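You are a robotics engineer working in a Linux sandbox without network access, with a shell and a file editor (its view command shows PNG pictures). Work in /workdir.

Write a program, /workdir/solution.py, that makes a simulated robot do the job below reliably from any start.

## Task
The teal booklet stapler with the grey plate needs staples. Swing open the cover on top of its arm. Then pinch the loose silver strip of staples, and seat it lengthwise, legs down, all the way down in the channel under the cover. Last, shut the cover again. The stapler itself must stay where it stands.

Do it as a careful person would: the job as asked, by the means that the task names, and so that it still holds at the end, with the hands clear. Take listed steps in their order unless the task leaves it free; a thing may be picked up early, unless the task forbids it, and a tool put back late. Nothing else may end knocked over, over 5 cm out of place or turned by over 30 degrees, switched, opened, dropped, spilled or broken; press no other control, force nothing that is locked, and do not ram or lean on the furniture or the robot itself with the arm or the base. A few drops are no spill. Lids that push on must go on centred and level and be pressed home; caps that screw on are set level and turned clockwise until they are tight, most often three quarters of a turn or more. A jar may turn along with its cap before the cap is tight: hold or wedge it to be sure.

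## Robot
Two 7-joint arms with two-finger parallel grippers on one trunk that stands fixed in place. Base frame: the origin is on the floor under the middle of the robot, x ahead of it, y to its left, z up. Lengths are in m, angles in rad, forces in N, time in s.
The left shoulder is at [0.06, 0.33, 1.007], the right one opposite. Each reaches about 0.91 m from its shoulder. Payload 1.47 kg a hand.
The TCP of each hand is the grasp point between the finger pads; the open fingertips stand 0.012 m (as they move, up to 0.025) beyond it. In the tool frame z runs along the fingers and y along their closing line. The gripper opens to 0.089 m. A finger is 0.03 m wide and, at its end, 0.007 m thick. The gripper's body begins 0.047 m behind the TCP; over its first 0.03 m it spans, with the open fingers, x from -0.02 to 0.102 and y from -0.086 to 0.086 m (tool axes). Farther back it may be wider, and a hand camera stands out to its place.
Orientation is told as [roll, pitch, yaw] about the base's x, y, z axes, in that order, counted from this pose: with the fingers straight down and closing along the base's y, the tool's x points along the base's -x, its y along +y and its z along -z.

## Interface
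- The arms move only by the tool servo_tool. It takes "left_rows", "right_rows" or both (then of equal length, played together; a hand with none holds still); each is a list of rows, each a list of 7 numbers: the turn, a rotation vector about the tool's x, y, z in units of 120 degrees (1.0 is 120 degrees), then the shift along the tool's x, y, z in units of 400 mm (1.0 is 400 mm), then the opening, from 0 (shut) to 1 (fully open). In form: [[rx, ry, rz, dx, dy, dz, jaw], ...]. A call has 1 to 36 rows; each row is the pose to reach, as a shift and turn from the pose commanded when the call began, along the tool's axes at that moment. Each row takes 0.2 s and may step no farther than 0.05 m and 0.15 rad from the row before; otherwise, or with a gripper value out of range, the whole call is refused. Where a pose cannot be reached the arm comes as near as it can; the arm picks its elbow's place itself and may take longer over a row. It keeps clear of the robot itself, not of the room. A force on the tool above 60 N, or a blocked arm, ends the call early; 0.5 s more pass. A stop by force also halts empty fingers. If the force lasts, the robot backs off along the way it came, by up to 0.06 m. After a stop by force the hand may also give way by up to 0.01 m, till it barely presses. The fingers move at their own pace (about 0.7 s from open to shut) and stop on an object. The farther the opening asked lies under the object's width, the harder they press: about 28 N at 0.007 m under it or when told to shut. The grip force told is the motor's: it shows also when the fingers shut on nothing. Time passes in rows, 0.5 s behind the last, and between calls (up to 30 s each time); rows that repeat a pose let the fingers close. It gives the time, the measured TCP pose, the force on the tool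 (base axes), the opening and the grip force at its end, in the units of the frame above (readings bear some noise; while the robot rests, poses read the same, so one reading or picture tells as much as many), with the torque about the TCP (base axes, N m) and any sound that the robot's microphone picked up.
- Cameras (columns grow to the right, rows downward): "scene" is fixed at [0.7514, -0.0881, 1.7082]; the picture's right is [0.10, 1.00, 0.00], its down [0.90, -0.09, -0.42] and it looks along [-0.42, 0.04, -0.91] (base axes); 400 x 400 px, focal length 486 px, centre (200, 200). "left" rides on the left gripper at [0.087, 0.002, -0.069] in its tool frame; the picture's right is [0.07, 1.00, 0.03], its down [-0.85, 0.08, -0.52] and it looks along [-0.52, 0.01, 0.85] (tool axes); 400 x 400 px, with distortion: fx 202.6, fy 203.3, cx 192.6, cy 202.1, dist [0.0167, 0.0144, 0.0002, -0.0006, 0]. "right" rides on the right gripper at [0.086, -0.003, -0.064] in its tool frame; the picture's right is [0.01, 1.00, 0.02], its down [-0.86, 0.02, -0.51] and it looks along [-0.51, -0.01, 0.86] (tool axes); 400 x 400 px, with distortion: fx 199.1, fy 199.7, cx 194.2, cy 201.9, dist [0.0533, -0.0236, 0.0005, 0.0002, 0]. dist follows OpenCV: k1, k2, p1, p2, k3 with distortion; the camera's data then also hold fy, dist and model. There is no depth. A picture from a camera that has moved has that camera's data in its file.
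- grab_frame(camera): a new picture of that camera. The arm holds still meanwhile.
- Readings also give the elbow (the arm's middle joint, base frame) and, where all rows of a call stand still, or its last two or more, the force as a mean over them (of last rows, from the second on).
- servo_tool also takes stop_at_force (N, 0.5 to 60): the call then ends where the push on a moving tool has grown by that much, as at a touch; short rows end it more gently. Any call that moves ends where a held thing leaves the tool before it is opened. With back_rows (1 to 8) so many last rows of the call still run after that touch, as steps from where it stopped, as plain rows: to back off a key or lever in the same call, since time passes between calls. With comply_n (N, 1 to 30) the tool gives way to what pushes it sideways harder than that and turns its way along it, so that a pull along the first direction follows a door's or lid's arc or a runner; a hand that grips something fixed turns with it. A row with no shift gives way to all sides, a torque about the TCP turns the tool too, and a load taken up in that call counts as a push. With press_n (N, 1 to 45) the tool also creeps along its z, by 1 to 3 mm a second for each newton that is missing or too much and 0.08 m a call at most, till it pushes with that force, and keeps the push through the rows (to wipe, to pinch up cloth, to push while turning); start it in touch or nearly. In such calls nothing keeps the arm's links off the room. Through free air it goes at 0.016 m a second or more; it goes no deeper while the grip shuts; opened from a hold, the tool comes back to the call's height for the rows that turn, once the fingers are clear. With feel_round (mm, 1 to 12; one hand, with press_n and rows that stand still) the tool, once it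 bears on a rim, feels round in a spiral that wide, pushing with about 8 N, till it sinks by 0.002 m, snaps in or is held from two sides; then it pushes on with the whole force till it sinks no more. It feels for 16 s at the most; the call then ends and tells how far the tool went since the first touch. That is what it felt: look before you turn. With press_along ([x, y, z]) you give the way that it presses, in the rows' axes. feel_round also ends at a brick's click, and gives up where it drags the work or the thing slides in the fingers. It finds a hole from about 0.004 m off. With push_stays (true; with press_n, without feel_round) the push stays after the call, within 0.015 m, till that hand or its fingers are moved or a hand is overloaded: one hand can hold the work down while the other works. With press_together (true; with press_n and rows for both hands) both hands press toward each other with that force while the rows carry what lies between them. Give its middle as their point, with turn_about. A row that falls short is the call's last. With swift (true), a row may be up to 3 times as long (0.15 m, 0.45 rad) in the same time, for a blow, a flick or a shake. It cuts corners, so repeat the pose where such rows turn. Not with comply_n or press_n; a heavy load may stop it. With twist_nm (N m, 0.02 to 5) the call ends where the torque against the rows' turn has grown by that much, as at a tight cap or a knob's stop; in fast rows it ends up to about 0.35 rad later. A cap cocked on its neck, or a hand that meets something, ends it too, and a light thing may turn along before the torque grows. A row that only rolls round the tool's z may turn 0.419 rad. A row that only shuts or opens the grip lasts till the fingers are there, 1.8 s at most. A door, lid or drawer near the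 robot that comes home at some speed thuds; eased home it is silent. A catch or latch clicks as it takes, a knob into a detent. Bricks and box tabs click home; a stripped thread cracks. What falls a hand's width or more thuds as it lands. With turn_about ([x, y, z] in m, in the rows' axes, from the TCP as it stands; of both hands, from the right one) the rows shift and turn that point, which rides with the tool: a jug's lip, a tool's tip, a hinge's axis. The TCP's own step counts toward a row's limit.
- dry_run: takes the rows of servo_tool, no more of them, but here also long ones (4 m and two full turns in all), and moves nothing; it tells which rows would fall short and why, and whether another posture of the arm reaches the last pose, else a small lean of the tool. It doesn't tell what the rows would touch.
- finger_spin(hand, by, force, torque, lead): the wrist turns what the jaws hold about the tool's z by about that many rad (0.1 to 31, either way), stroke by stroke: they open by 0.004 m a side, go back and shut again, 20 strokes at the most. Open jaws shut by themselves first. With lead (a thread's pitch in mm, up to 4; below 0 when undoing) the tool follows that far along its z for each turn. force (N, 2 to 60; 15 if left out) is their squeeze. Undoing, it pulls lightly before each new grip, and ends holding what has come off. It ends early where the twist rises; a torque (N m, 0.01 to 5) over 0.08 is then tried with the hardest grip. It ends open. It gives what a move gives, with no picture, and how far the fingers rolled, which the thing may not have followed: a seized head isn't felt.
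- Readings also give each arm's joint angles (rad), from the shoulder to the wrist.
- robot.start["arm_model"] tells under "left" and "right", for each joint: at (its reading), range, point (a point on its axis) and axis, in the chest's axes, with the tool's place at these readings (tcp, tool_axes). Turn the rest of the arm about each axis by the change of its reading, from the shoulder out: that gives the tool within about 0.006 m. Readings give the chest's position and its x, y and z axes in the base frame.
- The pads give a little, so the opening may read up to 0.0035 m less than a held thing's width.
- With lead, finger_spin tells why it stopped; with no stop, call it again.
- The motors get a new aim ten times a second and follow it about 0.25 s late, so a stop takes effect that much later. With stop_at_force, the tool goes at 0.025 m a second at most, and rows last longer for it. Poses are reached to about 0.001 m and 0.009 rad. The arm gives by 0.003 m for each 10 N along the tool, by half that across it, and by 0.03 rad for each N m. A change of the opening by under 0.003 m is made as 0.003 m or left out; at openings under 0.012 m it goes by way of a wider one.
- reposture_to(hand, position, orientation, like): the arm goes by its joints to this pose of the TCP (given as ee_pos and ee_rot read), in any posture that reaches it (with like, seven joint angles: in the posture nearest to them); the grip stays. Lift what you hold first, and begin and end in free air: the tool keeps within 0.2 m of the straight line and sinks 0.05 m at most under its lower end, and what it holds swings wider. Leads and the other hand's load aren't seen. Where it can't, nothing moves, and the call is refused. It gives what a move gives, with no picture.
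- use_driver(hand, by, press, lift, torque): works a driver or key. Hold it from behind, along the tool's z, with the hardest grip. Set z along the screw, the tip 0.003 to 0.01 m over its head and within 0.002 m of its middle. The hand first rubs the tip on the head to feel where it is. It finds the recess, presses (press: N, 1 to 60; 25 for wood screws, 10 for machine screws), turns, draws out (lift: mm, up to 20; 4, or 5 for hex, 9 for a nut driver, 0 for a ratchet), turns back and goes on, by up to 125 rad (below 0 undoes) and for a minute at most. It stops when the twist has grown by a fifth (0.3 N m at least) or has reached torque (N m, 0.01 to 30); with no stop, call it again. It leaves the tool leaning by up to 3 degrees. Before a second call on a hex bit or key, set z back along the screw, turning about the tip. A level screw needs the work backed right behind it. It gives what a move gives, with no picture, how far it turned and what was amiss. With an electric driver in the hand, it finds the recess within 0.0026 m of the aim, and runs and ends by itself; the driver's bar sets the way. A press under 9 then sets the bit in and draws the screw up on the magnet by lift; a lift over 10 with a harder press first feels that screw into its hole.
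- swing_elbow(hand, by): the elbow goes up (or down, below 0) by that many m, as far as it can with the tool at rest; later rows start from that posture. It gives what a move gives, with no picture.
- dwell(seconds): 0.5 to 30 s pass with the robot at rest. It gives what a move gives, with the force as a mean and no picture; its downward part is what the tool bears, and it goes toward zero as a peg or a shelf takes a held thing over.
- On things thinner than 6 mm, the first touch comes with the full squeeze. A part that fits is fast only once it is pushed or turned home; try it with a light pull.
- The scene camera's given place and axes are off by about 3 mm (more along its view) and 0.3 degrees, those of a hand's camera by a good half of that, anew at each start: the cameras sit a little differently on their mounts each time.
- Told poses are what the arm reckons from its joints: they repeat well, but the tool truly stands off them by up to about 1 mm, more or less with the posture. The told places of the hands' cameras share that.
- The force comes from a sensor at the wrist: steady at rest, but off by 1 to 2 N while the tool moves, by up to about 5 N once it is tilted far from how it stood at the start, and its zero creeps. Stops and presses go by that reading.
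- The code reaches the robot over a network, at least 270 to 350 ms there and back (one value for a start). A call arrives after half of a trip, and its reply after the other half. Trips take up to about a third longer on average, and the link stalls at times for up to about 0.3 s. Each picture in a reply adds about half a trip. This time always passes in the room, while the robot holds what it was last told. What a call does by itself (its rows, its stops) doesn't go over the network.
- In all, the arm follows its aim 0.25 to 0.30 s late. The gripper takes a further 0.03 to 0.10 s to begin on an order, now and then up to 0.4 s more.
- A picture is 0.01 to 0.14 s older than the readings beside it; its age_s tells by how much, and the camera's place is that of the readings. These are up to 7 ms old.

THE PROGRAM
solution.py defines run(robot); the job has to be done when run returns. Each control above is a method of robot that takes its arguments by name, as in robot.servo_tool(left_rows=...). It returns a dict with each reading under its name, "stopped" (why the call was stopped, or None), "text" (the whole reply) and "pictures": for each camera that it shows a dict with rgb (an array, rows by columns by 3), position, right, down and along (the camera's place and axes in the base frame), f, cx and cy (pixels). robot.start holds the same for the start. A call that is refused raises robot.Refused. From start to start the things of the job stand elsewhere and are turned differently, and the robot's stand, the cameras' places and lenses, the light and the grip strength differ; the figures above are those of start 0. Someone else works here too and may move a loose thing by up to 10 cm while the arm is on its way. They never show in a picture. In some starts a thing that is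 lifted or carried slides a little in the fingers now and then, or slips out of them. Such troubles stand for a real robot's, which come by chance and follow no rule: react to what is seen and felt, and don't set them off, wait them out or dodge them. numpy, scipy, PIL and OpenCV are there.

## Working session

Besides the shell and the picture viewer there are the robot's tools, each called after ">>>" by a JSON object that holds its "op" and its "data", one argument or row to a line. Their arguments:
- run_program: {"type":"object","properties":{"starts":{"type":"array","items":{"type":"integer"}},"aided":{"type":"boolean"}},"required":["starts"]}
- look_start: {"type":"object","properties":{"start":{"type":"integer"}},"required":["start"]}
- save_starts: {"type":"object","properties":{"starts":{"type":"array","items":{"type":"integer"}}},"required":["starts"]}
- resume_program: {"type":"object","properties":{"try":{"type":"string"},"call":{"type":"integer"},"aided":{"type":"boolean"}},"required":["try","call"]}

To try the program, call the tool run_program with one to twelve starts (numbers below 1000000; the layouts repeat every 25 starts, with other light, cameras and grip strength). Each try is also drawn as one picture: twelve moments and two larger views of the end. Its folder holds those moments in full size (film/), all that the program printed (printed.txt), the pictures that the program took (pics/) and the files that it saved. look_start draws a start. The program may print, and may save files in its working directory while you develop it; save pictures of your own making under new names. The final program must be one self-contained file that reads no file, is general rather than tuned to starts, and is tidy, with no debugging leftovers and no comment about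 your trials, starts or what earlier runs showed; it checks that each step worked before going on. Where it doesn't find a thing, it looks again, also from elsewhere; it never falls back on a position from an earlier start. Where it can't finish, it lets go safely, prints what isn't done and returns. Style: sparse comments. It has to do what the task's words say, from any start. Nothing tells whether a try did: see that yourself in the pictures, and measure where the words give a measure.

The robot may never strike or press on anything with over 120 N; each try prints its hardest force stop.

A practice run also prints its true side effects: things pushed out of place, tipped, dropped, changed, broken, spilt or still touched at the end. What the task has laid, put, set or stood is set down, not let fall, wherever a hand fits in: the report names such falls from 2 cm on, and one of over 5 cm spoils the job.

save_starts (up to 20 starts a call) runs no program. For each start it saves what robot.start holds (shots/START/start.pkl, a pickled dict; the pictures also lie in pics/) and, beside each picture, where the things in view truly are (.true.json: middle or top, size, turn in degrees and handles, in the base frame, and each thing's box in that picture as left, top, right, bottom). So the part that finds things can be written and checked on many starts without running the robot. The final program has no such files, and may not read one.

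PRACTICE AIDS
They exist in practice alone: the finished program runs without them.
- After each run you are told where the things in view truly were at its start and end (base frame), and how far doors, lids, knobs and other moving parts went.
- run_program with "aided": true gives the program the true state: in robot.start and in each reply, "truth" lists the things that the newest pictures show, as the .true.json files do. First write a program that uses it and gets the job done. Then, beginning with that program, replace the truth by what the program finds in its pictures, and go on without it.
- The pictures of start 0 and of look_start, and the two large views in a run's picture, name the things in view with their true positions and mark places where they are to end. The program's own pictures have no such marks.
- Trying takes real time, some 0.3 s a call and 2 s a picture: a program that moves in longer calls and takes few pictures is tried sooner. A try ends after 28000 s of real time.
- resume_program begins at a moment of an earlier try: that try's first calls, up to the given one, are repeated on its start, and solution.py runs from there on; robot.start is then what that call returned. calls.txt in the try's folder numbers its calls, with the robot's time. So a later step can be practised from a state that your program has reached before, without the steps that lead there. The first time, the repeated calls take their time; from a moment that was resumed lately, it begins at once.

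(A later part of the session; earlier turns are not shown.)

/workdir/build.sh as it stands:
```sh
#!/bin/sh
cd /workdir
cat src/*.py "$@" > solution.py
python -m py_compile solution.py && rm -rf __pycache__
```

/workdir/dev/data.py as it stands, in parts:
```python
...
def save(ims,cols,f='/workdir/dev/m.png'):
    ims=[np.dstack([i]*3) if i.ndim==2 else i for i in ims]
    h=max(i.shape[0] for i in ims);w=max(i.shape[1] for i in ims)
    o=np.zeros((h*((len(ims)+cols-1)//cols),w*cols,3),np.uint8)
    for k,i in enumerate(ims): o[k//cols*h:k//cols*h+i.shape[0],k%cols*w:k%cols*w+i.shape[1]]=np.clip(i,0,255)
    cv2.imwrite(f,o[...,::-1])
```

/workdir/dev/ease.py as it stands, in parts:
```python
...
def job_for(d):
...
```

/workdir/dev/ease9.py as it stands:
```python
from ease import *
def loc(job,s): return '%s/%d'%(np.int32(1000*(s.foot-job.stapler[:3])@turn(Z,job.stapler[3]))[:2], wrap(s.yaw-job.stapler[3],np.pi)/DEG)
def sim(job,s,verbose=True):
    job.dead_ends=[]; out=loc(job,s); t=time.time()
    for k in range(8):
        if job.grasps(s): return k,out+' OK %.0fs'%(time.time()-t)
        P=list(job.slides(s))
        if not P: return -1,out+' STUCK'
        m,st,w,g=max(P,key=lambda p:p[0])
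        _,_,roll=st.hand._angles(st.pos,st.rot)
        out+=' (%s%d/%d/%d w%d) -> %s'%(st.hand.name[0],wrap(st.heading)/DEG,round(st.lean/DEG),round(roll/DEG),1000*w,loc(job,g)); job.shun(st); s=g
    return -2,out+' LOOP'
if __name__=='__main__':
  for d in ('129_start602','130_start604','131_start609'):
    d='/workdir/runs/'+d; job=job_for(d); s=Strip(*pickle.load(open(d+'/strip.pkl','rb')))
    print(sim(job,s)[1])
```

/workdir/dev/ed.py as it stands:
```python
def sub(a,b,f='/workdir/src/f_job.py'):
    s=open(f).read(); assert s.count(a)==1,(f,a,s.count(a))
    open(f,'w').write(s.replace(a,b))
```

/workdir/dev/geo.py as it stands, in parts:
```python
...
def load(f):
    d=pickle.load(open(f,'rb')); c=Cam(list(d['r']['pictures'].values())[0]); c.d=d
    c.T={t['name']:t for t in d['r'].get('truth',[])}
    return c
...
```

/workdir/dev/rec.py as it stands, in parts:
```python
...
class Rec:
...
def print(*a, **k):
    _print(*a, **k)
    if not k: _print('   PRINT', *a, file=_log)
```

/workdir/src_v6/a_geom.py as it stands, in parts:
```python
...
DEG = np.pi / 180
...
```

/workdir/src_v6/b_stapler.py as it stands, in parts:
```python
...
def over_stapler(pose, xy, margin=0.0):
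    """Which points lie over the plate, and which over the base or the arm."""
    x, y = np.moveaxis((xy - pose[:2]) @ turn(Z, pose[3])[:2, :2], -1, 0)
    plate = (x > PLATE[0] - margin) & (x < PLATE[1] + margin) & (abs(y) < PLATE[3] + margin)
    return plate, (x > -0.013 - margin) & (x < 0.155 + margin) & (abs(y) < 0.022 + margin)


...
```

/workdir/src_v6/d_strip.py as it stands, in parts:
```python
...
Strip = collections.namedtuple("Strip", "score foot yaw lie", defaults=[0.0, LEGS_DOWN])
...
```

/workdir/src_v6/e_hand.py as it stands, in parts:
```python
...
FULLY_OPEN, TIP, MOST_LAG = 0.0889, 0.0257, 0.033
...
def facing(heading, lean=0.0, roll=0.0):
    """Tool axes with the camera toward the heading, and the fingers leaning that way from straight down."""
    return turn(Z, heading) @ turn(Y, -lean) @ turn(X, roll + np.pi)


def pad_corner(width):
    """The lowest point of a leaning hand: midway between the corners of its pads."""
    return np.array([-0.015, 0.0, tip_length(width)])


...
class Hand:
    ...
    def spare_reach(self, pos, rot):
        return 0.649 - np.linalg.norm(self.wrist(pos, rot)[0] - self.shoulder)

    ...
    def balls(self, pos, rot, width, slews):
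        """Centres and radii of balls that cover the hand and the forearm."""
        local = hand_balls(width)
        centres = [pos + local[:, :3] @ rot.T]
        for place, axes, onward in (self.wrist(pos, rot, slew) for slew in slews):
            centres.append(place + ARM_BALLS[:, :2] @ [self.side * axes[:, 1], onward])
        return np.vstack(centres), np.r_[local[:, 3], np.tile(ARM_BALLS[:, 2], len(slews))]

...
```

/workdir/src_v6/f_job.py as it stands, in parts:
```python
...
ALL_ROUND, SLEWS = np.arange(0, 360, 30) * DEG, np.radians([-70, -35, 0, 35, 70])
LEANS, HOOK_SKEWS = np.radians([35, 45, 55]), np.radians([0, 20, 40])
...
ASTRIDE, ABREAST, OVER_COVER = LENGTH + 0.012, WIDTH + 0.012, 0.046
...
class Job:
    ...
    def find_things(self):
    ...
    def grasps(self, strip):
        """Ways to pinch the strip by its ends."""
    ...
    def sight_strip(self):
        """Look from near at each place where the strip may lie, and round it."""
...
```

>>> {"op": "run_program", "data": {
  "starts": [612,613,614,615,616,617,618,619,620,621,622,623]
}}

```text
start 612: the program ran to its end; ended at 286 s after 158 calls; force stops 0; side effects: none; picture: runs/137_start612/film.png
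truly, at the start (base frame, m): stapler cover middle [0.519, -0.014, 0.88], turned to 11.3 degrees (shut 0.0, open 100.0); strip of staples middle [0.728, -0.127, 0.804], turned -99.0 degrees; stapler magazine top [0.533, -0.019, 0.848], turned 69.0 degrees; stapler arm middle [0.533, -0.019, 0.848], turned to -0.0 degrees (shut 0.0, open 11.0); booklet stapler middle [0.562, -0.03, 0.832], turned 69.0 degrees
truly, at the end (base frame, m): stapler cover middle [0.522, -0.014, 0.865], turned to -0.0 degrees (shut 0.0, open 100.0); stapler magazine top [0.531, -0.017, 0.848], turned 69.0 degrees
truly, parts that move: stapler cover turns from 0 (shut) to 100 (open) degrees: 11.3 at the start, -0 to 94.9 on the way, -0 at the end; stapler arm turns from 0 (shut) to 11 (open) degrees: -0 at the start, -0 to -0 on the way, -0 at the end; embosser lever turns from 0 (shut) to 20 (open) degrees: -0 at the start, -0 to -0 on the way, -0 at the end; tag punch lever turns from 0 (shut) to 22 (open) degrees: -0 at the start, -0 to -0 on the way, -0 at the end; postal scale tare button slides from 0 (shut) to 2 (open) mm: -0 at the start, -0 to -0 on the way, -0 at the end
The stapler is loaded and shut.

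start 613: the program ran to its end; ended at 250 s after 148 calls; force stops 0; side effects: none; picture: runs/137_start613/film.png
truly, at the start (base frame, m): stapler cover middle [0.528, 0.032, 0.884], turned to 15.4 degrees (shut 0.0, open 100.0); strip of staples middle [0.607, 0.326, 0.803], turned -89.0 degrees; stapler magazine top [0.545, 0.033, 0.847], turned 92.0 degrees; bottle of craft paint middle [0.483, 0.249, 0.848], turned 151.0 degrees; stapler arm middle [0.545, 0.033, 0.847], turned to -0.0 degrees (shut 0.0, open 11.0); booklet stapler middle [0.576, 0.034, 0.831], turned 92.0 degrees; book middle [0.477, 0.514, 0.901], turned 100.0 degrees
truly, at the end (base frame, m): stapler cover middle [0.535, 0.032, 0.864], turned to -0.0 degrees (shut 0.0, open 100.0); strip of staples middle [78.265, 25.572, -99.997], turned 179.0 degrees; stapler magazine top [0.545, 0.033, 0.847], turned 92.0 degrees; book middle [0.477, 0.514, 0.901], turned 100.0 degrees; bottle of craft paint middle [0.483, 0.249, 0.848], turned 151.0 degrees
truly, parts that move: stapler cover turns from 0 (shut) to 100 (open) degrees: 15.4 at the start, -0 to 100 on the way, -0 at the end; stapler arm turns from 0 (shut) to 11 (open) degrees: -0 at the start, -0 to -0 on the way, -0 at the end; embosser lever turns from 0 (shut) to 20 (open) degrees: -0 at the start, -0 to -0 on the way, -0 at the end; postal scale tare button slides from 0 (shut) to 2 (open) mm: -0 at the start, -0 to -0 on the way, -0 at the end; tag punch lever turns from 0 (shut) to 22 (open) degrees: -0 at the start, -0 to -0 on the way, -0 at the end
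The stapler is loaded and shut.

start 614: the program ran to its end; ended at 271 s after 165 calls; force stops 0; side effects: none; picture: runs/137_start614/film.png
truly, at the start (base frame, m): stapler cover middle [0.601, 0.011, 0.873], turned to 7.0 degrees (shut 0.0, open 100.0); strip of staples middle [0.663, 0.183, 0.802], turned 8.0 degrees; stapler magazine top [0.613, 0.012, 0.847], turned 93.0 degrees; book middle [0.543, 0.391, 0.914], turned -86.0 degrees; bottle of craft paint middle [0.572, -0.195, 0.846], turned 79.0 degrees
truly, at the end (base frame, m): stapler cover middle [0.604, 0.012, 0.864], turned to -0.0 degrees (shut 0.0, open 100.0); strip of staples middle [78.737, 24.212, -99.998], turned -177.0 degrees; stapler magazine top [0.613, 0.012, 0.847], turned 93.0 degrees; book middle [0.543, 0.391, 0.914], turned -86.0 degrees
truly, parts that move: stapler cover turns from 0 (shut) to 100 (open) degrees: 7 at the start, -0 to 96.9 on the way, -0 at the end; stapler arm turns from 0 (shut) to 11 (open) degrees: -0 at the start, -0 to 0.8 on the way, -0 at the end; tag punch lever turns from 0 (shut) to 22 (open) degrees: -0 at the start, -0 to -0 on the way, -0 at the end; postal scale tare button slides from 0 (shut) to 2 (open) mm: -0 at the start, -0 to -0 on the way, -0 at the end; embosser lever turns from 0 (shut) to 20 (open) degrees: -0 at the start, -0 to -0 on the way, -0 at the end
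The stapler is loaded and shut.

start 615: the program ran to its end; ended at 230 s after 134 calls; force stops 0; side effects: none; picture: runs/137_start615/film.png
truly, at the start (base frame, m): stapler cover middle [0.526, -0.033, 0.867], turned to -0.0 degrees (shut 0.0, open 100.0); strip of staples middle [0.488, 0.298, 0.806], turned 23.0 degrees; stapler magazine top [0.535, -0.033, 0.85], turned 89.0 degrees; stapler arm middle [0.535, -0.033, 0.849], turned to -0.0 degrees (shut 0.0, open 11.0); can of dog food middle [0.54, 0.196, 0.857], turned 58.0 degrees; booklet stapler middle [0.566, -0.033, 0.834], turned 89.0 degrees
truly, at the end (base frame, m): stapler cover middle [0.524, -0.032, 0.867], turned to -0.0 degrees (shut 0.0, open 100.0); strip of staples middle [0.478, -0.029, 0.842], turned 0.0 degrees; stapler magazine top [0.534, -0.033, 0.85], turned 89.0 degrees; can of dog food middle [0.54, 0.196, 0.857], turned 58.0 degrees
truly, parts that move: stapler cover turns from 0 (shut) to 100 (open) degrees: -0 at the start, -0 to 96.8 on the way, -0 at the end; stapler arm turns from 0 (shut) to 11 (open) degrees: -0 at the start, -0 to -0 on the way, -0 at the end; embosser lever turns from 0 (shut) to 20 (open) degrees: -0 at the start, -0 to -0 on the way, -0 at the end; tag punch lever turns from 0 (shut) to 22 (open) degrees: -0 at the start, -0 to -0 on the way, -0 at the end; postal scale tare button slides from 0 (shut) to 2 (open) mm: -0 at the start, -0 to -0 on the way, -0 at the end
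The stapler is loaded and shut.

start 616: the program ran to its end; ended at 233 s after 129 calls; force stops 0; side effects: none; picture: runs/137_start616/film.png
truly, at the start (base frame, m): stapler cover middle [0.523, -0.02, 0.878], turned to 11.4 degrees (shut 0.0, open 100.0); strip of staples middle [0.602, 0.312, 0.802], turned 157.0 degrees; stapler magazine top [0.537, -0.019, 0.846], turned 93.0 degrees; stapler arm middle [0.537, -0.019, 0.846], turned to -0.0 degrees (shut 0.0, open 11.0)
truly, at the end (base frame, m): stapler cover middle [0.527, -0.02, 0.863], turned to -0.0 degrees (shut 0.0, open 100.0); strip of staples middle [79.556, 21.297, -99.998], turned 3.0 degrees; stapler magazine top [0.537, -0.019, 0.846], turned 93.0 degrees
truly, parts that move: stapler cover turns from 0 (shut) to 100 (open) degrees: 11.4 at the start, -0 to 96.5 on the way, -0 at the end; stapler arm turns from 0 (shut) to 11 (open) degrees: -0 at the start, -0 to -0 on the way, -0 at the end; embosser lever turns from 0 (shut) to 20 (open) degrees: -0 at the start, -0 to -0 on the way, -0 at the end; postal scale tare button slides from 0 (shut) to 2 (open) mm: -0 at the start, -0 to -0 on the way, -0 at the end; tag punch lever turns from 0 (shut) to 22 (open) degrees: -0 at the start, -0 to -0 on the way, -0 at the end
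The stapler is loaded and shut.

start 617: the program ran to its end; ended at 967 s after 494 calls; force stops 0; side effects: none; picture: runs/137_start617/film.png
truly, at the start (base frame, m): stapler cover middle [0.572, -0.078, 0.856], turned to -0.0 degrees (shut 0.0, open 100.0); strip of staples middle [0.774, -0.047, 0.795], turned 103.0 degrees; stapler magazine top [0.582, -0.079, 0.84], turned 89.0 degrees; cream cleanser flip lid middle [0.556, 0.211, 1.003], turned to -0.0 degrees (shut 0.0, open 150.0); cream cleanser middle [0.556, 0.211, 0.895], turned -93.0 degrees; stapler arm middle [0.582, -0.079, 0.839], turned to -0.0 degrees (shut 0.0, open 11.0); can of dog food middle [0.629, -0.282, 0.846], turned 53.0 degrees
truly, at the end (base frame, m): stapler cover middle [0.473, -0.075, 0.915], turned to 95.8 degrees (shut 0.0, open 100.0); strip of staples middle [0.866, -0.056, 0.795], turned 101.0 degrees; stapler magazine top [0.583, -0.078, 0.84], turned 88.0 degrees; cream cleanser flip lid middle [0.556, 0.211, 1.003], turned to -0.0 degrees (shut 0.0, open 150.0); cream cleanser middle [0.556, 0.211, 0.895], turned -93.0 degrees; can of dog food middle [0.629, -0.282, 0.846], turned 53.0 degrees
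truly, parts that move: stapler cover turns from 0 (shut) to 100 (open) degrees: -0 at the start, -0 to 95.8 on the way, 95.8 at the end; cream cleanser flip lid turns from 0 (shut) to 150 (open) degrees: -0 at the start, -0 to -0 on the way, -0 at the end; stapler arm turns from 0 (shut) to 11 (open) degrees: -0 at the start, -0 to -0 on the way, -0 at the end; postal scale tare button slides from 0 (shut) to 2 (open) mm: -0 at the start, -0 to -0 on the way, -0 at the end; tag punch lever turns from 0 (shut) to 22 (open) degrees: -0 at the start, -0 to -0 on the way, -0 at the end; embosser lever turns from 0 (shut) to 20 (open) degrees: -0 at the start, -0 to -0 on the way, -0 at the end; bag sealer time dial turns from -90 (shut) to 90 (open) degrees: -90 at the start, -90 to -90 on the way, -90 at the end
Could not seat the strip: the strip was not found.
Could not seat the strip: the strip was not found.
Could not seat the strip: the strip was not found.
Could not seat the strip: the strip was not found.
Could not seat the strip: the strip was not found.
Could not seat the strip: the strip was not found.
Could not seat the strip: the strip was not found.
Could not seat the strip: the strip was not found.
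Not done: seat the strip, shut the cover.

start 618: the program ran to its end; ended at 318 s after 184 calls; force stops 0; side effects: none; picture: runs/137_start618/film.png
truly, at the start (base frame, m): stapler cover middle [0.573, -0.08, 0.887], turned to 12.2 degrees (shut 0.0, open 100.0); strip of staples middle [0.704, 0.177, 0.81], turned 16.0 degrees; stapler magazine top [0.588, -0.082, 0.854], turned 82.0 degrees; bottle of leather dye middle [0.587, 0.108, 0.886], turned 78.0 degrees; stapler arm middle [0.588, -0.082, 0.854], turned to -0.0 degrees (shut 0.0, open 11.0)
truly, at the end (base frame, m): stapler cover middle [0.577, -0.082, 0.871], turned to -0.0 degrees (shut 0.0, open 100.0); strip of staples middle [0.531, -0.078, 0.847], turned 172.0 degrees; stapler magazine top [0.587, -0.083, 0.854], turned 82.0 degrees
truly, parts that move: stapler cover turns from 0 (shut) to 100 (open) degrees: 12.2 at the start, -0 to 98.6 on the way, -0 at the end; stapler arm turns from 0 (shut) to 11 (open) degrees: -0 at the start, -0 to -0 on the way, -0 at the end; embosser lever turns from 0 (shut) to 20 (open) degrees: -0 at the start, -0 to -0 on the way, -0 at the end; postal scale tare button slides from 0 (shut) to 2 (open) mm: -0 at the start, -0 to -0 on the way, -0 at the end; tag punch lever turns from 0 (shut) to 22 (open) degrees: -0 at the start, -0 to -0 on the way, -0 at the end
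The stapler is loaded and shut.

start 619: the program ran to its end; ended at 247 s after 139 calls; force stops 0; side effects: none; picture: runs/137_start619/film.png
truly, at the start (base frame, m): stapler cover middle [0.586, -0.134, 0.882], turned to 14.5 degrees (shut 0.0, open 100.0); strip of staples middle [0.535, 0.078, 0.802], turned 105.0 degrees; stapler magazine top [0.602, -0.138, 0.846], turned 74.0 degrees; book middle [0.559, -0.395, 0.912], turned -129.0 degrees
truly, at the end (base frame, m): stapler cover middle [0.593, -0.136, 0.863], turned to -0.0 degrees (shut 0.0, open 100.0); strip of staples middle [81.768, 10.09, -99.998], turned -16.0 degrees; stapler magazine top [0.602, -0.138, 0.846], turned 74.0 degrees; book middle [0.559, -0.395, 0.912], turned -129.0 degrees
truly, parts that move: stapler cover turns from 0 (shut) to 100 (open) degrees: 14.5 at the start, -0 to 96.8 on the way, -0 at the end; stapler arm turns from 0 (shut) to 11 (open) degrees: -0 at the start, -0 to 4.2 on the way, -0 at the end; embosser lever turns from 0 (shut) to 20 (open) degrees: -0 at the start, -0 to -0 on the way, -0 at the end; postal scale tare button slides from 0 (shut) to 2 (open) mm: -0 at the start, -0 to -0 on the way, -0 at the end; tag punch lever turns from 0 (shut) to 22 (open) degrees: -0 at the start, -0 to -0 on the way, -0 at the end; bag sealer time dial turns from -90 (shut) to 90 (open) degrees: -90 at the start, -90 to -90 on the way, -90 at the end
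The stapler is loaded and shut.

start 620: the program ran to its end; ended at 535 s after 296 calls; force stops 0; side effects: none; picture: runs/137_start620/film.png
truly, at the start (base frame, m): stapler cover middle [0.573, -0.147, 0.857], turned to -0.0 degrees (shut 0.0, open 100.0); strip of staples middle [0.649, 0.115, 0.796], turned -146.0 degrees; stapler magazine top [0.582, -0.15, 0.84], turned 76.0 degrees; stapler arm middle [0.582, -0.15, 0.839], turned to -0.0 degrees (shut 0.0, open 11.0)
truly, at the end (base frame, m): stapler cover middle [0.573, -0.147, 0.857], turned to -0.0 degrees (shut 0.0, open 100.0); strip of staples middle [80.944, 15.351, -100.004], turned 166.0 degrees; stapler magazine top [0.582, -0.15, 0.84], turned 76.0 degrees; bottle of craft paint middle [0.564, -0.42, 0.842], turned 12.0 degrees
truly, parts that move: stapler cover turns from 0 (shut) to 100 (open) degrees: -0 at the start, -0 to 97.1 on the way, -0 at the end; stapler arm turns from 0 (shut) to 11 (open) degrees: -0 at the start, -0 to -0 on the way, -0 at the end; postal scale tare button slides from 0 (shut) to 2 (open) mm: -0 at the start, -0 to -0 on the way, -0 at the end; tag punch lever turns from 0 (shut) to 22 (open) degrees: -0 at the start, -0 to -0 on the way, -0 at the end; embosser lever turns from 0 (shut) to 20 (open) degrees: -0 at the start, -0 to -0 on the way, -0 at the end
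The strip slipped from the fingers.
The stapler is loaded and shut.

start 621: the program ran to its end; ended at 234 s after 135 calls; force stops 0; side effects: none; picture: runs/137_start621/film.png
truly, at the start (base frame, m): stapler cover middle [0.537, -0.201, 0.876], turned to 8.4 degrees (shut 0.0, open 100.0); strip of staples middle [0.706, 0.11, 0.804], turned 176.0 degrees; stapler magazine top [0.55, -0.2, 0.849], turned 97.0 degrees; stapler arm middle [0.55, -0.2, 0.848], turned to -0.0 degrees (shut 0.0, open 11.0); bottle of craft paint middle [0.481, -0.416, 0.85], turned -106.0 degrees; booklet stapler middle [0.581, -0.196, 0.832], turned 97.0 degrees
truly, at the end (base frame, m): stapler cover middle [0.54, -0.2, 0.865], turned to -0.0 degrees (shut 0.0, open 100.0); stapler magazine top [0.55, -0.199, 0.849], turned 96.0 degrees; bottle of craft paint middle [0.481, -0.416, 0.85], turned -106.0 degrees; stapler arm middle [0.55, -0.199, 0.848], turned to -0.0 degrees (shut 0.0, open 11.0)
truly, parts that move: stapler cover turns from 0 (shut) to 100 (open) degrees: 8.4 at the start, -0 to 96.5 on the way, -0 at the end; stapler arm turns from 0 (shut) to 11 (open) degrees: -0 at the start, -0 to 3.6 on the way, -0 at the end; embosser lever turns from 0 (shut) to 20 (open) degrees: -0 at the start, -0 to -0 on the way, -0 at the end; postal scale tare button slides from 0 (shut) to 2 (open) mm: -0 at the start, -0 to -0 on the way, -0 at the end; tag punch lever turns from 0 (shut) to 22 (open) degrees: -0 at the start, -0 to -0 on the way, -0 at the end; sharpener shavings drawer slides from 0 (shut) to 70 (open) mm: 0 at the start, 0 to 0 on the way, 0 at the end
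The stapler is loaded and shut.

start 622: the program ran to its end; ended at 234 s after 138 calls; force stops 0; side effects: none; picture: runs/137_start622/film.png
truly, at the start (base frame, m): stapler cover middle [0.529, -0.059, 0.864], turned to -0.0 degrees (shut 0.0, open 100.0); strip of staples middle [0.552, 0.173, 0.803], turned -141.0 degrees; stapler magazine top [0.539, -0.061, 0.848], turned 78.0 degrees; box of crackers middle [0.537, -0.351, 0.91], turned 57.0 degrees; stapler arm middle [0.539, -0.061, 0.847], turned to -0.0 degrees (shut 0.0, open 11.0); booklet stapler middle [0.569, -0.068, 0.831], turned 78.0 degrees
truly, at the end (base frame, m): stapler cover middle [0.529, -0.058, 0.864], turned to -0.0 degrees (shut 0.0, open 100.0); strip of staples middle [81.894, 8.935, -99.997], turned 167.0 degrees; stapler magazine top [0.539, -0.06, 0.848], turned 77.0 degrees; box of crackers middle [0.537, -0.351, 0.91], turned 57.0 degrees; book middle [0.637, 0.415, 0.911], turned -8.0 degrees
truly, parts that move: stapler cover turns from 0 (shut) to 100 (open) degrees: -0 at the start, -0 to 95 on the way, -0 at the end; stapler arm turns from 0 (shut) to 11 (open) degrees: -0 at the start, -0 to 3.6 on the way, -0 at the end; tag punch lever turns from 0 (shut) to 22 (open) degrees: -0 at the start, -0 to -0 on the way, -0 at the end; embosser lever turns from 0 (shut) to 20 (open) degrees: -0 at the start, -0 to -0 on the way, -0 at the end; postal scale tare button slides from 0 (shut) to 2 (open) mm: -0 at the start, -0 to -0 on the way, -0 at the end
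The stapler is loaded and shut.

start 623: the program ran to its end; ended at 242 s after 143 calls; force stops 0; side effects: none; picture: runs/137_start623/film.png
truly, at the start (base frame, m): stapler cover middle [0.531, -0.117, 0.857], turned to -0.0 degrees (shut 0.0, open 100.0); strip of staples middle [0.529, 0.092, 0.796], turned 71.0 degrees; stapler magazine top [0.541, -0.118, 0.84], turned 81.0 degrees; stapler arm middle [0.541, -0.118, 0.84], turned to -0.0 degrees (shut 0.0, open 11.0)
truly, at the end (base frame, m): stapler cover middle [0.53, -0.116, 0.857], turned to -0.0 degrees (shut 0.0, open 100.0); strip of staples middle [81.599, 11.395, -100.004], turned 172.0 degrees; stapler magazine top [0.54, -0.118, 0.84], turned 81.0 degrees; book middle [0.65, 0.315, 0.903], turned -49.0 degrees
truly, parts that move: stapler cover turns from 0 (shut) to 100 (open) degrees: -0 at the start, -0 to 97 on the way, -0 at the end; stapler arm turns from 0 (shut) to 11 (open) degrees: -0 at the start, -0 to 4.1 on the way, -0 at the end; embosser lever turns from 0 (shut) to 20 (open) degrees: -0 at the start, -0 to -0 on the way, -0 at the end; postal scale tare button slides from 0 (shut) to 2 (open) mm: -0 at the start, -0 to -0 on the way, -0 at the end; tag punch lever turns from 0 (shut) to 22 (open) degrees: -0 at the start, -0 to -0 on the way, -0 at the end
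The stapler is loaded and shut.
```

```bash
cd /workdir; sed -n '70,135p' runs/137_start617/calls.txt | cut -c1-70 | awk '{printf "%s | ", $0} END{print ""}'; cat > dev/x28.py <<'E'
def run(robot):
    global _log
    _log = open('log.txt', 'w')
    job = Job(Rec(robot)); job.find_things()
    try: s = job.sight_strip(); print(s)
    except Setback as e: print(e)
E
./build.sh dev/rec.py dev/x28.py; python - <<'E'
import glob,json,numpy as np
for k in range(25):
    for f in glob.glob('/workdir/shots/%d/pics/*scene*.true.json'%k):
        for t in json.load(open(f))['things']:
            if t['name']=='strip of staples': print(k,t['centre'][:2],t['yaw'],end=' | ')
E
```

```text
70 115.7 s dry_run | 71 118.5 s servo_tool | 72 118.9 s dry_run | 73 121.6 s servo_tool | 74 124.5 s reposture_to | 75 126.8 s servo_tool | 76 128.6 s servo_tool | 77 129.0 s dry_run | 78 132.0 s servo_tool | 79 132.3 s dry_run | 80 133.6 s servo_tool | 81 134.0 s grab_frame | 82 134.9 s dry_run | 83 138.5 s servo_tool | 84 138.9 s dry_run | 85 141.6 s servo_tool | 86 142.0 s dry_run | 87 146.0 s servo_tool | 88 146.4 s dry_run | 89 149.6 s servo_tool | 90 151.0 s swing_elbow | 91 151.3 s dry_run | 92 154.4 s servo_tool | 93 154.8 s grab_frame | 94 158.0 s dry_run | 95 159.9 s servo_tool | 96 160.2 s grab_frame | 97 162.1 s dry_run | 98 163.7 s servo_tool | 99 164.1 s grab_frame | 100 167.4 s dry_run | 101 170.5 s servo_tool | 102 170.8 s dry_run | 103 174.4 s servo_tool | 104 174.8 s dry_run | 105 177.8 s servo_tool | 106 180.6 s servo_tool | 107 183.0 s servo_tool | 108 183.4 s grab_frame | 109 183.9 s grab_frame | 110 186.5 s servo_tool | 111 186.8 s grab_frame | 112 187.3 s grab_frame | 113 189.2 s servo_tool | 114 189.5 s grab_frame | 115 190.1 s grab_frame | 116 192.4 s servo_tool | 117 192.8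 s grab_frame | 118 193.3 s grab_frame | 119 195.9 s servo_tool | 120 196.2 s grab_frame | 121 196.8 s grab_frame | 122 198.8 s servo_tool | 123 199.1 s grab_frame | 124 199.6 s grab_frame | 125 202.2 s servo_tool | 126 202.5 s grab_frame | 127 203.0 s grab_frame | 128 205.6 s servo_tool | 129 206.0 s grab_frame | 130 206.6 s grab_frame | 131 208.6 s servo_tool | 132 209.0 s grab_frame | 133 209.5 s grab_frame | 134 219.6 s dry_run | 135 223.3 s servo_tool | 
0 [0.545, 0.081] 35.0 | 1 [0.581, 0.221] -114.0 | 2 [0.562, 0.23] -40.0 | 3 [0.465, 0.22] 164.0 | 4 [0.656, 0.19] -148.0 | 5 [0.606, 0.124] -11.0 | 6 [0.502, 0.11] -130.0 | 7 [0.805, -0.081] 126.0 | 8 [0.603, 0.076] 66.0 | 9 [0.664, 0.309] -22.0 | 10 [0.547, 0.228] -29.0 | 11 [0.526, 0.299] -11.0 | 12 [0.728, -0.127] -99.0 | 13 [0.606, 0.326] -89.0 | 14 [0.663, 0.183] 8.0 | 15 [0.488, 0.298] 23.0 | 16 [0.602, 0.312] 157.0 | 17 [0.774, -0.047] 103.0 | 18 [0.704, 0.177] 16.0 | 19 [0.535, 0.078] 105.0 | 20 [0.649, 0.115] -146.0 | 21 [0.706, 0.11] 176.0 | 22 [0.552, 0.173] -141.0 | 23 [0.529, 0.092] 71.0 | 24 [0.674, 0.276] 81.0 | 
```

View /workdir/runs/137_start617/film.png

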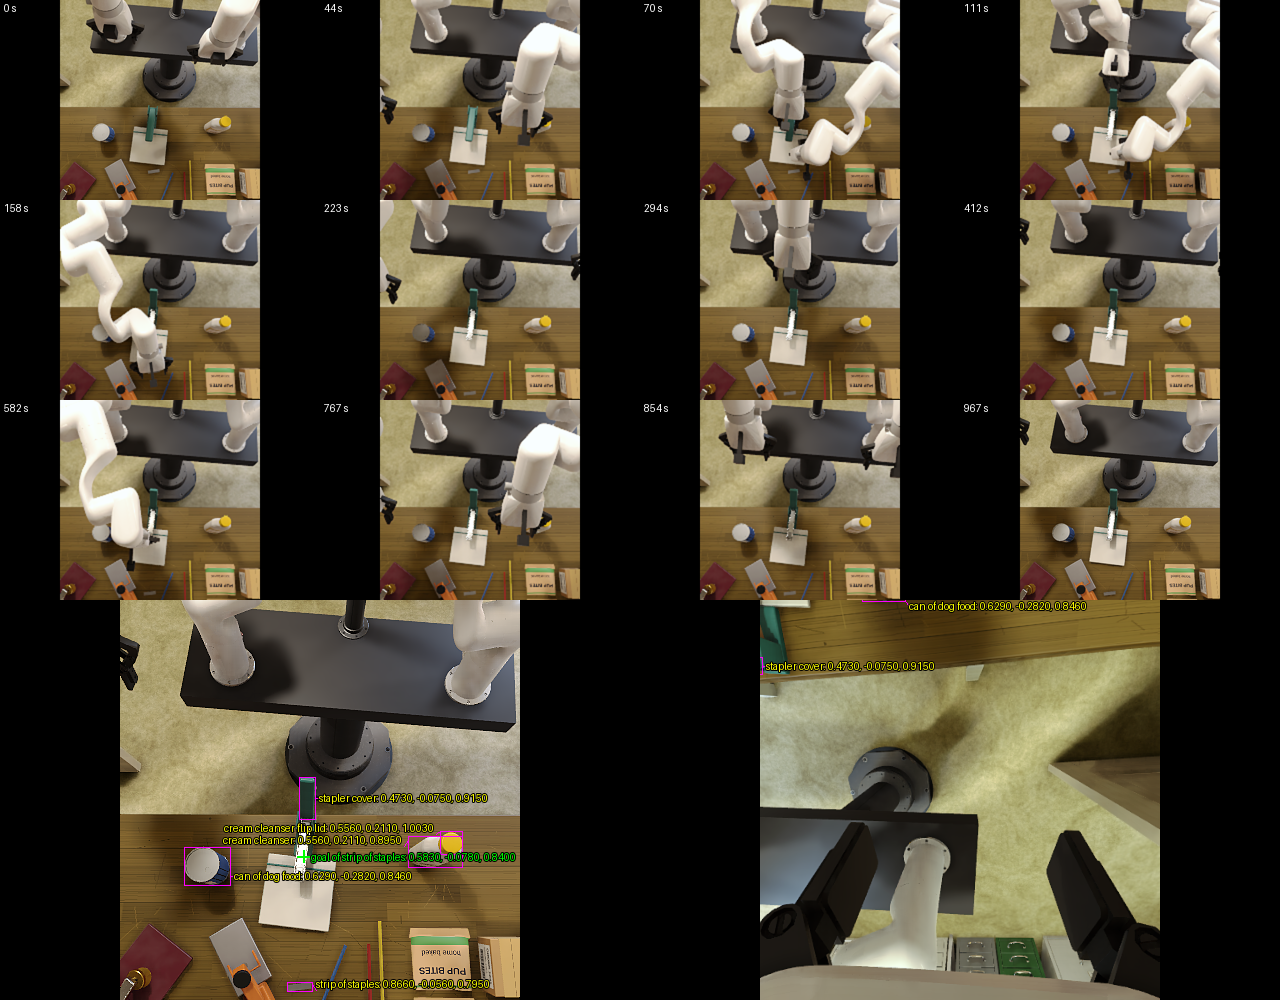

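>>> {"op": "resume_program", "data": {
  "try": "137_start617",
  "call": 105
}}

```text
start 617: the program ran to its end; ended at 264 s after 47 calls; force stops 0; side effects: none; picture: runs/138_start617/film.png
truly, at the start (base frame, m): stapler cover middle [0.572, -0.078, 0.856], turned to -0.0 degrees (shut 0.0, open 100.0); strip of staples middle [0.774, -0.047, 0.795], turned 103.0 degrees; stapler magazine top [0.582, -0.079, 0.84], turned 89.0 degrees; cream cleanser flip lid middle [0.556, 0.211, 1.003], turned to -0.0 degrees (shut 0.0, open 150.0); cream cleanser middle [0.556, 0.211, 0.895], turned -93.0 degrees; stapler arm middle [0.582, -0.079, 0.839], turned to -0.0 degrees (shut 0.0, open 11.0); can of dog food middle [0.629, -0.282, 0.846], turned 53.0 degrees
truly, at the end (base frame, m): stapler cover middle [0.473, -0.075, 0.915], turned to 95.8 degrees (shut 0.0, open 100.0); strip of staples middle [0.866, -0.056, 0.795], turned 101.0 degrees; stapler magazine top [0.583, -0.078, 0.84], turned 88.0 degrees; stapler arm middle [0.583, -0.078, 0.839], turned to -0.0 degrees (shut 0.0, open 11.0); booklet stapler middle [0.614, -0.078, 0.823], turned 88.0 degrees; cream cleanser flip lid middle [0.556, 0.211, 1.003], turned to -0.0 degrees (shut 0.0, open 150.0); cream cleanser middle [0.556, 0.211, 0.895], turned -93.0 degrees; tag punch lever middle [0.867, -0.158, 0.853], turned to -0.0 degrees (shut 0.0, open 22.0); can of dog food middle [0.629, -0.282, 0.846], turned 53.0 degrees; pencil middle [0.858, 0.009, 0.796], turned -19.0 degrees; pencil middle [0.803, 0.12, 0.796], turned 5.0 degrees; tag punch middle [0.836, -0.179, 0.817], turned -55.0 degrees; pencil middle [0.854, 0.098, 0.796], turned 5.0 degrees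; bottle of craft paint middle [0.955, -0.097, 0.844], turned 24.0 degrees; treat pouch middle [0.786, 0.252, 0.797]
truly, parts that move: stapler cover turns from 0 (shut) to 100 (open) degrees: -0 at the start, -0 to 95.8 on the way, 95.8 at the end; cream cleanser flip lid turns from 0 (shut) to 150 (open) degrees: -0 at the start, -0 to -0 on the way, -0 at the end; stapler arm turns from 0 (shut) to 11 (open) degrees: -0 at the start, -0 to -0 on the way, -0 at the end; postal scale tare button slides from 0 (shut) to 2 (open) mm: -0 at the start, -0 to -0 on the way, -0 at the end; tag punch lever turns from 0 (shut) to 22 (open) degrees: -0 at the start, -0 to -0 on the way, -0 at the end; embosser lever turns from 0 (shut) to 20 (open) degrees: -0 at the start, -0 to -0 on the way, -0 at the end
the strip was not found
```

```bash
cd /workdir; grep "near\|afar" runs/138_start617/log.txt | cut -c1-200; cd dev; cat > ease11.py <<'E'
from ease9 import *
job=job_for('/workdir/runs/138_start617'); h=job.hands[1]
for foot in ([0.866,-0.056],[0.905,-0.08],[0.87,0.0],[0.8,0.02]):
  p=np.array([*foot,job.table.z+0.004]); print(foot)
  for lean in (35,45,55,62,68,75):
    row=''
    for hd in np.arange(-20,70,10):
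        rot=facing(hd*DEG,lean*DEG); pos=p-rot@pad_corner(ASTRIDE); row+=' %4.0f'%(1000*h.spare_reach(pos,rot))
    c,r=h.balls(pos,rot,ASTRIDE,[0.0]); 
    print(lean,row,' low',np.round(1000*np.sort((c[:,2]-r-job.table.z)[r>0.01])[:4]))
s=Strip(1,np.array([0.866,-0.056,job.table.z]),101*DEG)
print([(g.hand.name,round(g.lean/DEG),round(g.merit,2)) for g in job.grasps(s)], sim(job,s))
im=cv2.applyColorMap(np.uint8(job.table.heights*900),cv2.COLORMAP_TURBO)[...,::-1].copy()
im[np.any(over_stapler(job.stapler,job.table.grid.xy),0)]//=2
i,j=np.int32(np.round((s.foot[:2]-job.table.grid.low)/0.01)); im[i,j]=255
save([cv2.resize(im[::-1,::-1],None,fx=5,fy=5,interpolation=cv2.INTER_NEAREST)],1)
E
python ease11.py
```

```text
   afar [('0.82', [866.0, -54.0, 791.0], 96), ('0.70', [794.0, 32.0, 791.0], 0), ('0.66', [856.0, 12.0, 791.0], 144), ('0.49', [834.0, -136.0, 791.0], 24)]
   near r0.13 0.13 [ 579.2 -133.7  790.9] 104 on its side
   near r0.13 0.14 [737.7 -28.6 801.4] 88 legs down
[0.866, -0.056]
35   -28  -15   -6   -1    1   -2   -8  -18  -32  low [22. 22. 36. 36.]
45    -7    9   19   25   27   24   17    6  -11  low [21. 21. 32. 32.]
55     9   26   36   41   42   40   34   22    4  low [20. 20. 27. 27.]
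62    16   34   43   46   46   46   42   30   11  low [14. 18. 18. 23.]
68    20   38   47   47   45   48   46   35   14  low [ 0. 13. 16. 16.]
75    22   41   49   46   38   48   48   37   16  low [-16.  -9.   6.   6.]
[0.905, -0.08]
35   -55  -43  -34  -30  -30  -33  -40  -51  -65  low [22. 22. 36. 36.]
45   -32  -18   -9   -4   -3   -7  -15  -27  -45  low [21. 21. 32. 32.]
55   -16   -1    8   12   12   10    3  -11  -31  low [20. 20. 27. 27.]
62    -8    7   15   17   17   16   10   -3  -24  low [14. 18. 18. 23.]
68    -4   12   18   17   16   19   15    2  -20  low [ 0. 14. 16. 16.]
75    -2   15   20   15   12   20   18    4  -19  low [-16.  -9.   6.   6.]
[0.87, 0.0]
35   -57  -42  -32  -26  -23  -24  -29  -37  -50  low [22. 22. 36. 36.]
45   -36  -19   -7    0    3    2   -3  -13  -28  low [21. 21. 32. 32.]
55   -21   -2   10   17   19   18   14    4  -12  low [20. 20. 27. 27.]
62   -14    6   18   23   23   23   21   12   -5  low [14. 18. 18. 23.]
68   -11   10   22   25   22   24   24   17   -0  low [ 0. 11. 16. 16.]
75    -9   13   25   26   17   23   27   20    2  low [-16. -11.   6.   6.]
[0.8, 0.02]
35    -6    9   21   29   33   33   29   22   10  low [22. 22. 36. 36.]
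45    13   32   46   54   58   59   55   46   33  low [21. 21. 32. 32.]
55    26   48   63   71   74   74   71   63   49  low [20. 20. 27. 27.]
62    32   55   70   77   78   78   77   71   56  low [14. 18. 18. 23.]
68    35   59   74   80   77   77   80   75   61  low [ 0. 10. 16. 16.]
75    36   62   77   81   74   74   81   78   63  low [-16. -10.   6.   6.]
[] (1, '[367  29]/-77 (r11/45/0 w0) -> [302  29]/-77 OK 1s')
```

```bash
cd /workdir/dev && python - <<'E'
from ed import sub
sub('''        point = lead.foot + height * Z
        stances = [grasp._replace(pos=grasp.pos + height * Z) for grasp in self.grasps(lead) if height < 0.1]
        stances += self.stances(point, ALL_ROUND, [0, 0.3], FULLY_OPEN)
''','''        """Look from above the place or, where the hand cannot get there, from farther back."""
        stances = [grasp._replace(pos=grasp.pos + height * Z) for grasp in self.grasps(lead) if height < 0.1]
        stances += self.stances(lead.foot + height * Z, ALL_ROUND, [0, 0.3], FULLY_OPEN)
        for lean in LEANS:
            stances += self.stances(lead.foot, ALL_ROUND, [lean], FULLY_OPEN, offset=(height + 0.04) * Z)
''')
E
cd ..; ./build.sh dev/rec.py
```

```text
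(no output)
```

>>> {"op": "resume_program", "data": {
  "try": "137_start617",
  "call": 105
}}

```text
start 617: the program ran to its end; ended at 388 s after 118 calls; force stops 0; side effects: none; picture: runs/139_start617/film.png
truly, at the start (base frame, m): stapler cover middle [0.572, -0.078, 0.856], turned to -0.0 degrees (shut 0.0, open 100.0); strip of staples middle [0.774, -0.047, 0.795], turned 103.0 degrees; stapler magazine top [0.582, -0.079, 0.84], turned 89.0 degrees; cream cleanser flip lid middle [0.556, 0.211, 1.003], turned to -0.0 degrees (shut 0.0, open 150.0); cream cleanser middle [0.556, 0.211, 0.895], turned -93.0 degrees; stapler arm middle [0.582, -0.079, 0.839], turned to -0.0 degrees (shut 0.0, open 11.0); can of dog food middle [0.629, -0.282, 0.846], turned 53.0 degrees
truly, at the end (base frame, m): stapler cover middle [0.571, -0.078, 0.856], turned to -0.0 degrees (shut 0.0, open 100.0); strip of staples middle [0.525, -0.079, 0.832], turned 178.0 degrees; stapler magazine top [0.58, -0.078, 0.84], turned 88.0 degrees; cream cleanser flip lid middle [0.556, 0.211, 1.003], turned to -0.0 degrees (shut 0.0, open 150.0); cream cleanser middle [0.556, 0.211, 0.895], turned -93.0 degrees; can of dog food middle [0.629, -0.282, 0.846], turned 53.0 degrees
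truly, parts that move: stapler cover turns from 0 (shut) to 100 (open) degrees: -0 at the start, -0 to 95.8 on the way, -0 at the end; cream cleanser flip lid turns from 0 (shut) to 150 (open) degrees: -0 at the start, -0 to -0 on the way, -0 at the end; stapler arm turns from 0 (shut) to 11 (open) degrees: -0 at the start, -0 to 7.5 on the way, -0 at the end; postal scale tare button slides from 0 (shut) to 2 (open) mm: -0 at the start, -0 to -0 on the way, -0 at the end; tag punch lever turns from 0 (shut) to 22 (open) degrees: -0 at the start, -0 to -0 on the way, -0 at the end; embosser lever turns from 0 (shut) to 20 (open) degrees: -0 at the start, -0 to -0 on the way, -0 at the end; bag sealer time dial turns from -90 (shut) to 90 (open) degrees: -90 at the start, -90 to -90 on the way, -90 at the end
The stapler is loaded and shut.
```

```bash
cd /workdir; grep -n "" runs/139_start617/log.txt | grep "near\|afar\|PRINT\|grasp \|slide_out[/touch]* [lr]" | cut -c1-190
```

```text
30:   afar [('0.84', [866.0, -54.0, 791.0], 96), ('0.72', [794.0, 32.0, 791.0], 0), ('0.64', [878.0, 6.0, 791.0], 0), ('0.49', [834.0, -136.0, 791.0], 24)]
59:   near r0.03 0.87 [866.9 -57.2 791. ] 101 legs down
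67:59 t271.8 seat_strip/reach_strip/slide_out/touch r31 p[870.9 -55.6 820.8] f[-0.4 -0.4 -0.2] op0.0000 q27,73,-17,49,14,16,5 ## stopped in row 28 (right hand): the force on the tool changed
68:60 t272.9 seat_strip/reach_strip/slide_out r1 p[870.9 -55.8 821.8] f[-0.2 -0.5 -0.7] op0.0000 q27,72,-17,49,14,16,5
70:62 t277.5 seat_strip/reach_strip/slide_out r13 p[805.8 -53.6 822.8] f[ 0.2 -0.4  1.6] op0.0000 q34,57,-16,79,15,2,4
71:63 t279.0 seat_strip/reach_strip/slide_out/touch r23 p[805.4 -53.6 822.1] f[-0.2 -0.2  0.2] op0.0000 q34,57,-16,79,15,2,4 ## stopped in row 3 (right hand): the force on the tool changed b
73:65 t281.7 seat_strip/reach_strip/slide_out r3 p[805.8 -54.5 846.9] f[-0.4 -0.7 -1.2] op0.0000 q34,54,-17,80,15,4,4
78:   near r0.03 0.87 [802.6 -54.9 791. ] 101 legs down
83:   near r0.02 0.67 [802.7 -54.8 791. ] 101 legs down
86:   grasp right merit 3.33 heading 11 lean 35 chan 1.01
142:   PRINT The stapler is loaded and shut.
```

```bash
cd /workdir; ls dev; ls *.md *.txt 2>/dev/null; for f in $(ls dev/x*.py | sort -V); do echo "-- $f $(wc -l < $f): $(grep -m2 '#' $f | cut -c1-160 | tr '\n' ' ')"; done
```

```text
all_left.png
all_right.png
all_scene.png
base.py
cal.py
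crop.py
data.py
e70.py
e71.py
e72.py
e73.py
e74.py
e75.py
ease.py
ease10.py
ease11.py
ease2.py
ease3.py
ease4.py
ease5.py
ease6.py
ease7.py
ease8.py
ease9.py
ed.py
edge1.py
ex1.py
ex10.py
ex11.py
ex12.py
ex13.py
ex14.py
ex15.py
ex16.py
ex17.py
ex18.py
ex19.py
ex2.py
ex20.py
ex21.py
ex22.py
ex23.py
ex24.py
ex25.py
ex26.py
ex27.py
ex28.py
ex29.py
ex3.py
ex30.py
ex31.py
ex32.py
ex33.py
ex4.py
ex5.py
ex6.py
ex7.py
ex8.py
ex9.py
fk.py
fl.sh
forces.py
geo.py
h1.py
h2.py
h3.py
h4.py
h5.py
head.py
hollow.pkl
lay.py
layouts.png
m.png
mid.py
mont.py
mounts.pkl
o0.txt
o1.txt
p1.py
p2.py
pk.py
plan.py
post.py
post2.py
rec.py
res.py
res2.py
sh.py
show.py
sum.py
summ.py
summ2.py
t1.py
t2.py
t3.py
t4.py
t5.py
t6.py
t7.py
t8.py
x1.py
x10.py
x11.py
x12.py
x13.py
x14.py
x15.py
x16.py
x17.py
x18.py
x19.py
x2.py
x20.py
x21.py
x22.py
x23.py
x24.py
x25.py
x26.py
x27.py
x28.py
x3.py
x4.py
x5.py
x6.py
x7.py
x8.py
x9.py
-- dev/x1.py 12: 
-- dev/x2.py 11: 
-- dev/x3.py 14: 
-- dev/x4.py 12: 
-- dev/x5.py 19: 
-- dev/x6.py 19: 
-- dev/x7.py 10: 
-- dev/x8.py 16: 
-- dev/x9.py 11: 
-- dev/x10.py 13: 
-- dev/x11.py 22: 
-- dev/x12.py 6: 
-- dev/x13.py 5: 
-- dev/x14.py 17: 
-- dev/x15.py 15: 
-- dev/x16.py 8: 
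-- dev/x17.py 16: 
-- dev/x18.py 15: 
-- dev/x19.py 20: 
-- dev/x20.py 15: 
-- dev/x21.py 15: # emulated slip over the stapler, then views with truth, then normal recovery 
-- dev/x22.py 10: 
-- dev/x23.py 4: 
-- dev/x24.py 5: 
-- dev/x25.py 13: # emulated slip right over the channel 
-- dev/x26.py 3: 
-- dev/x27.py 5: 
-- dev/x28.py 6: 
```

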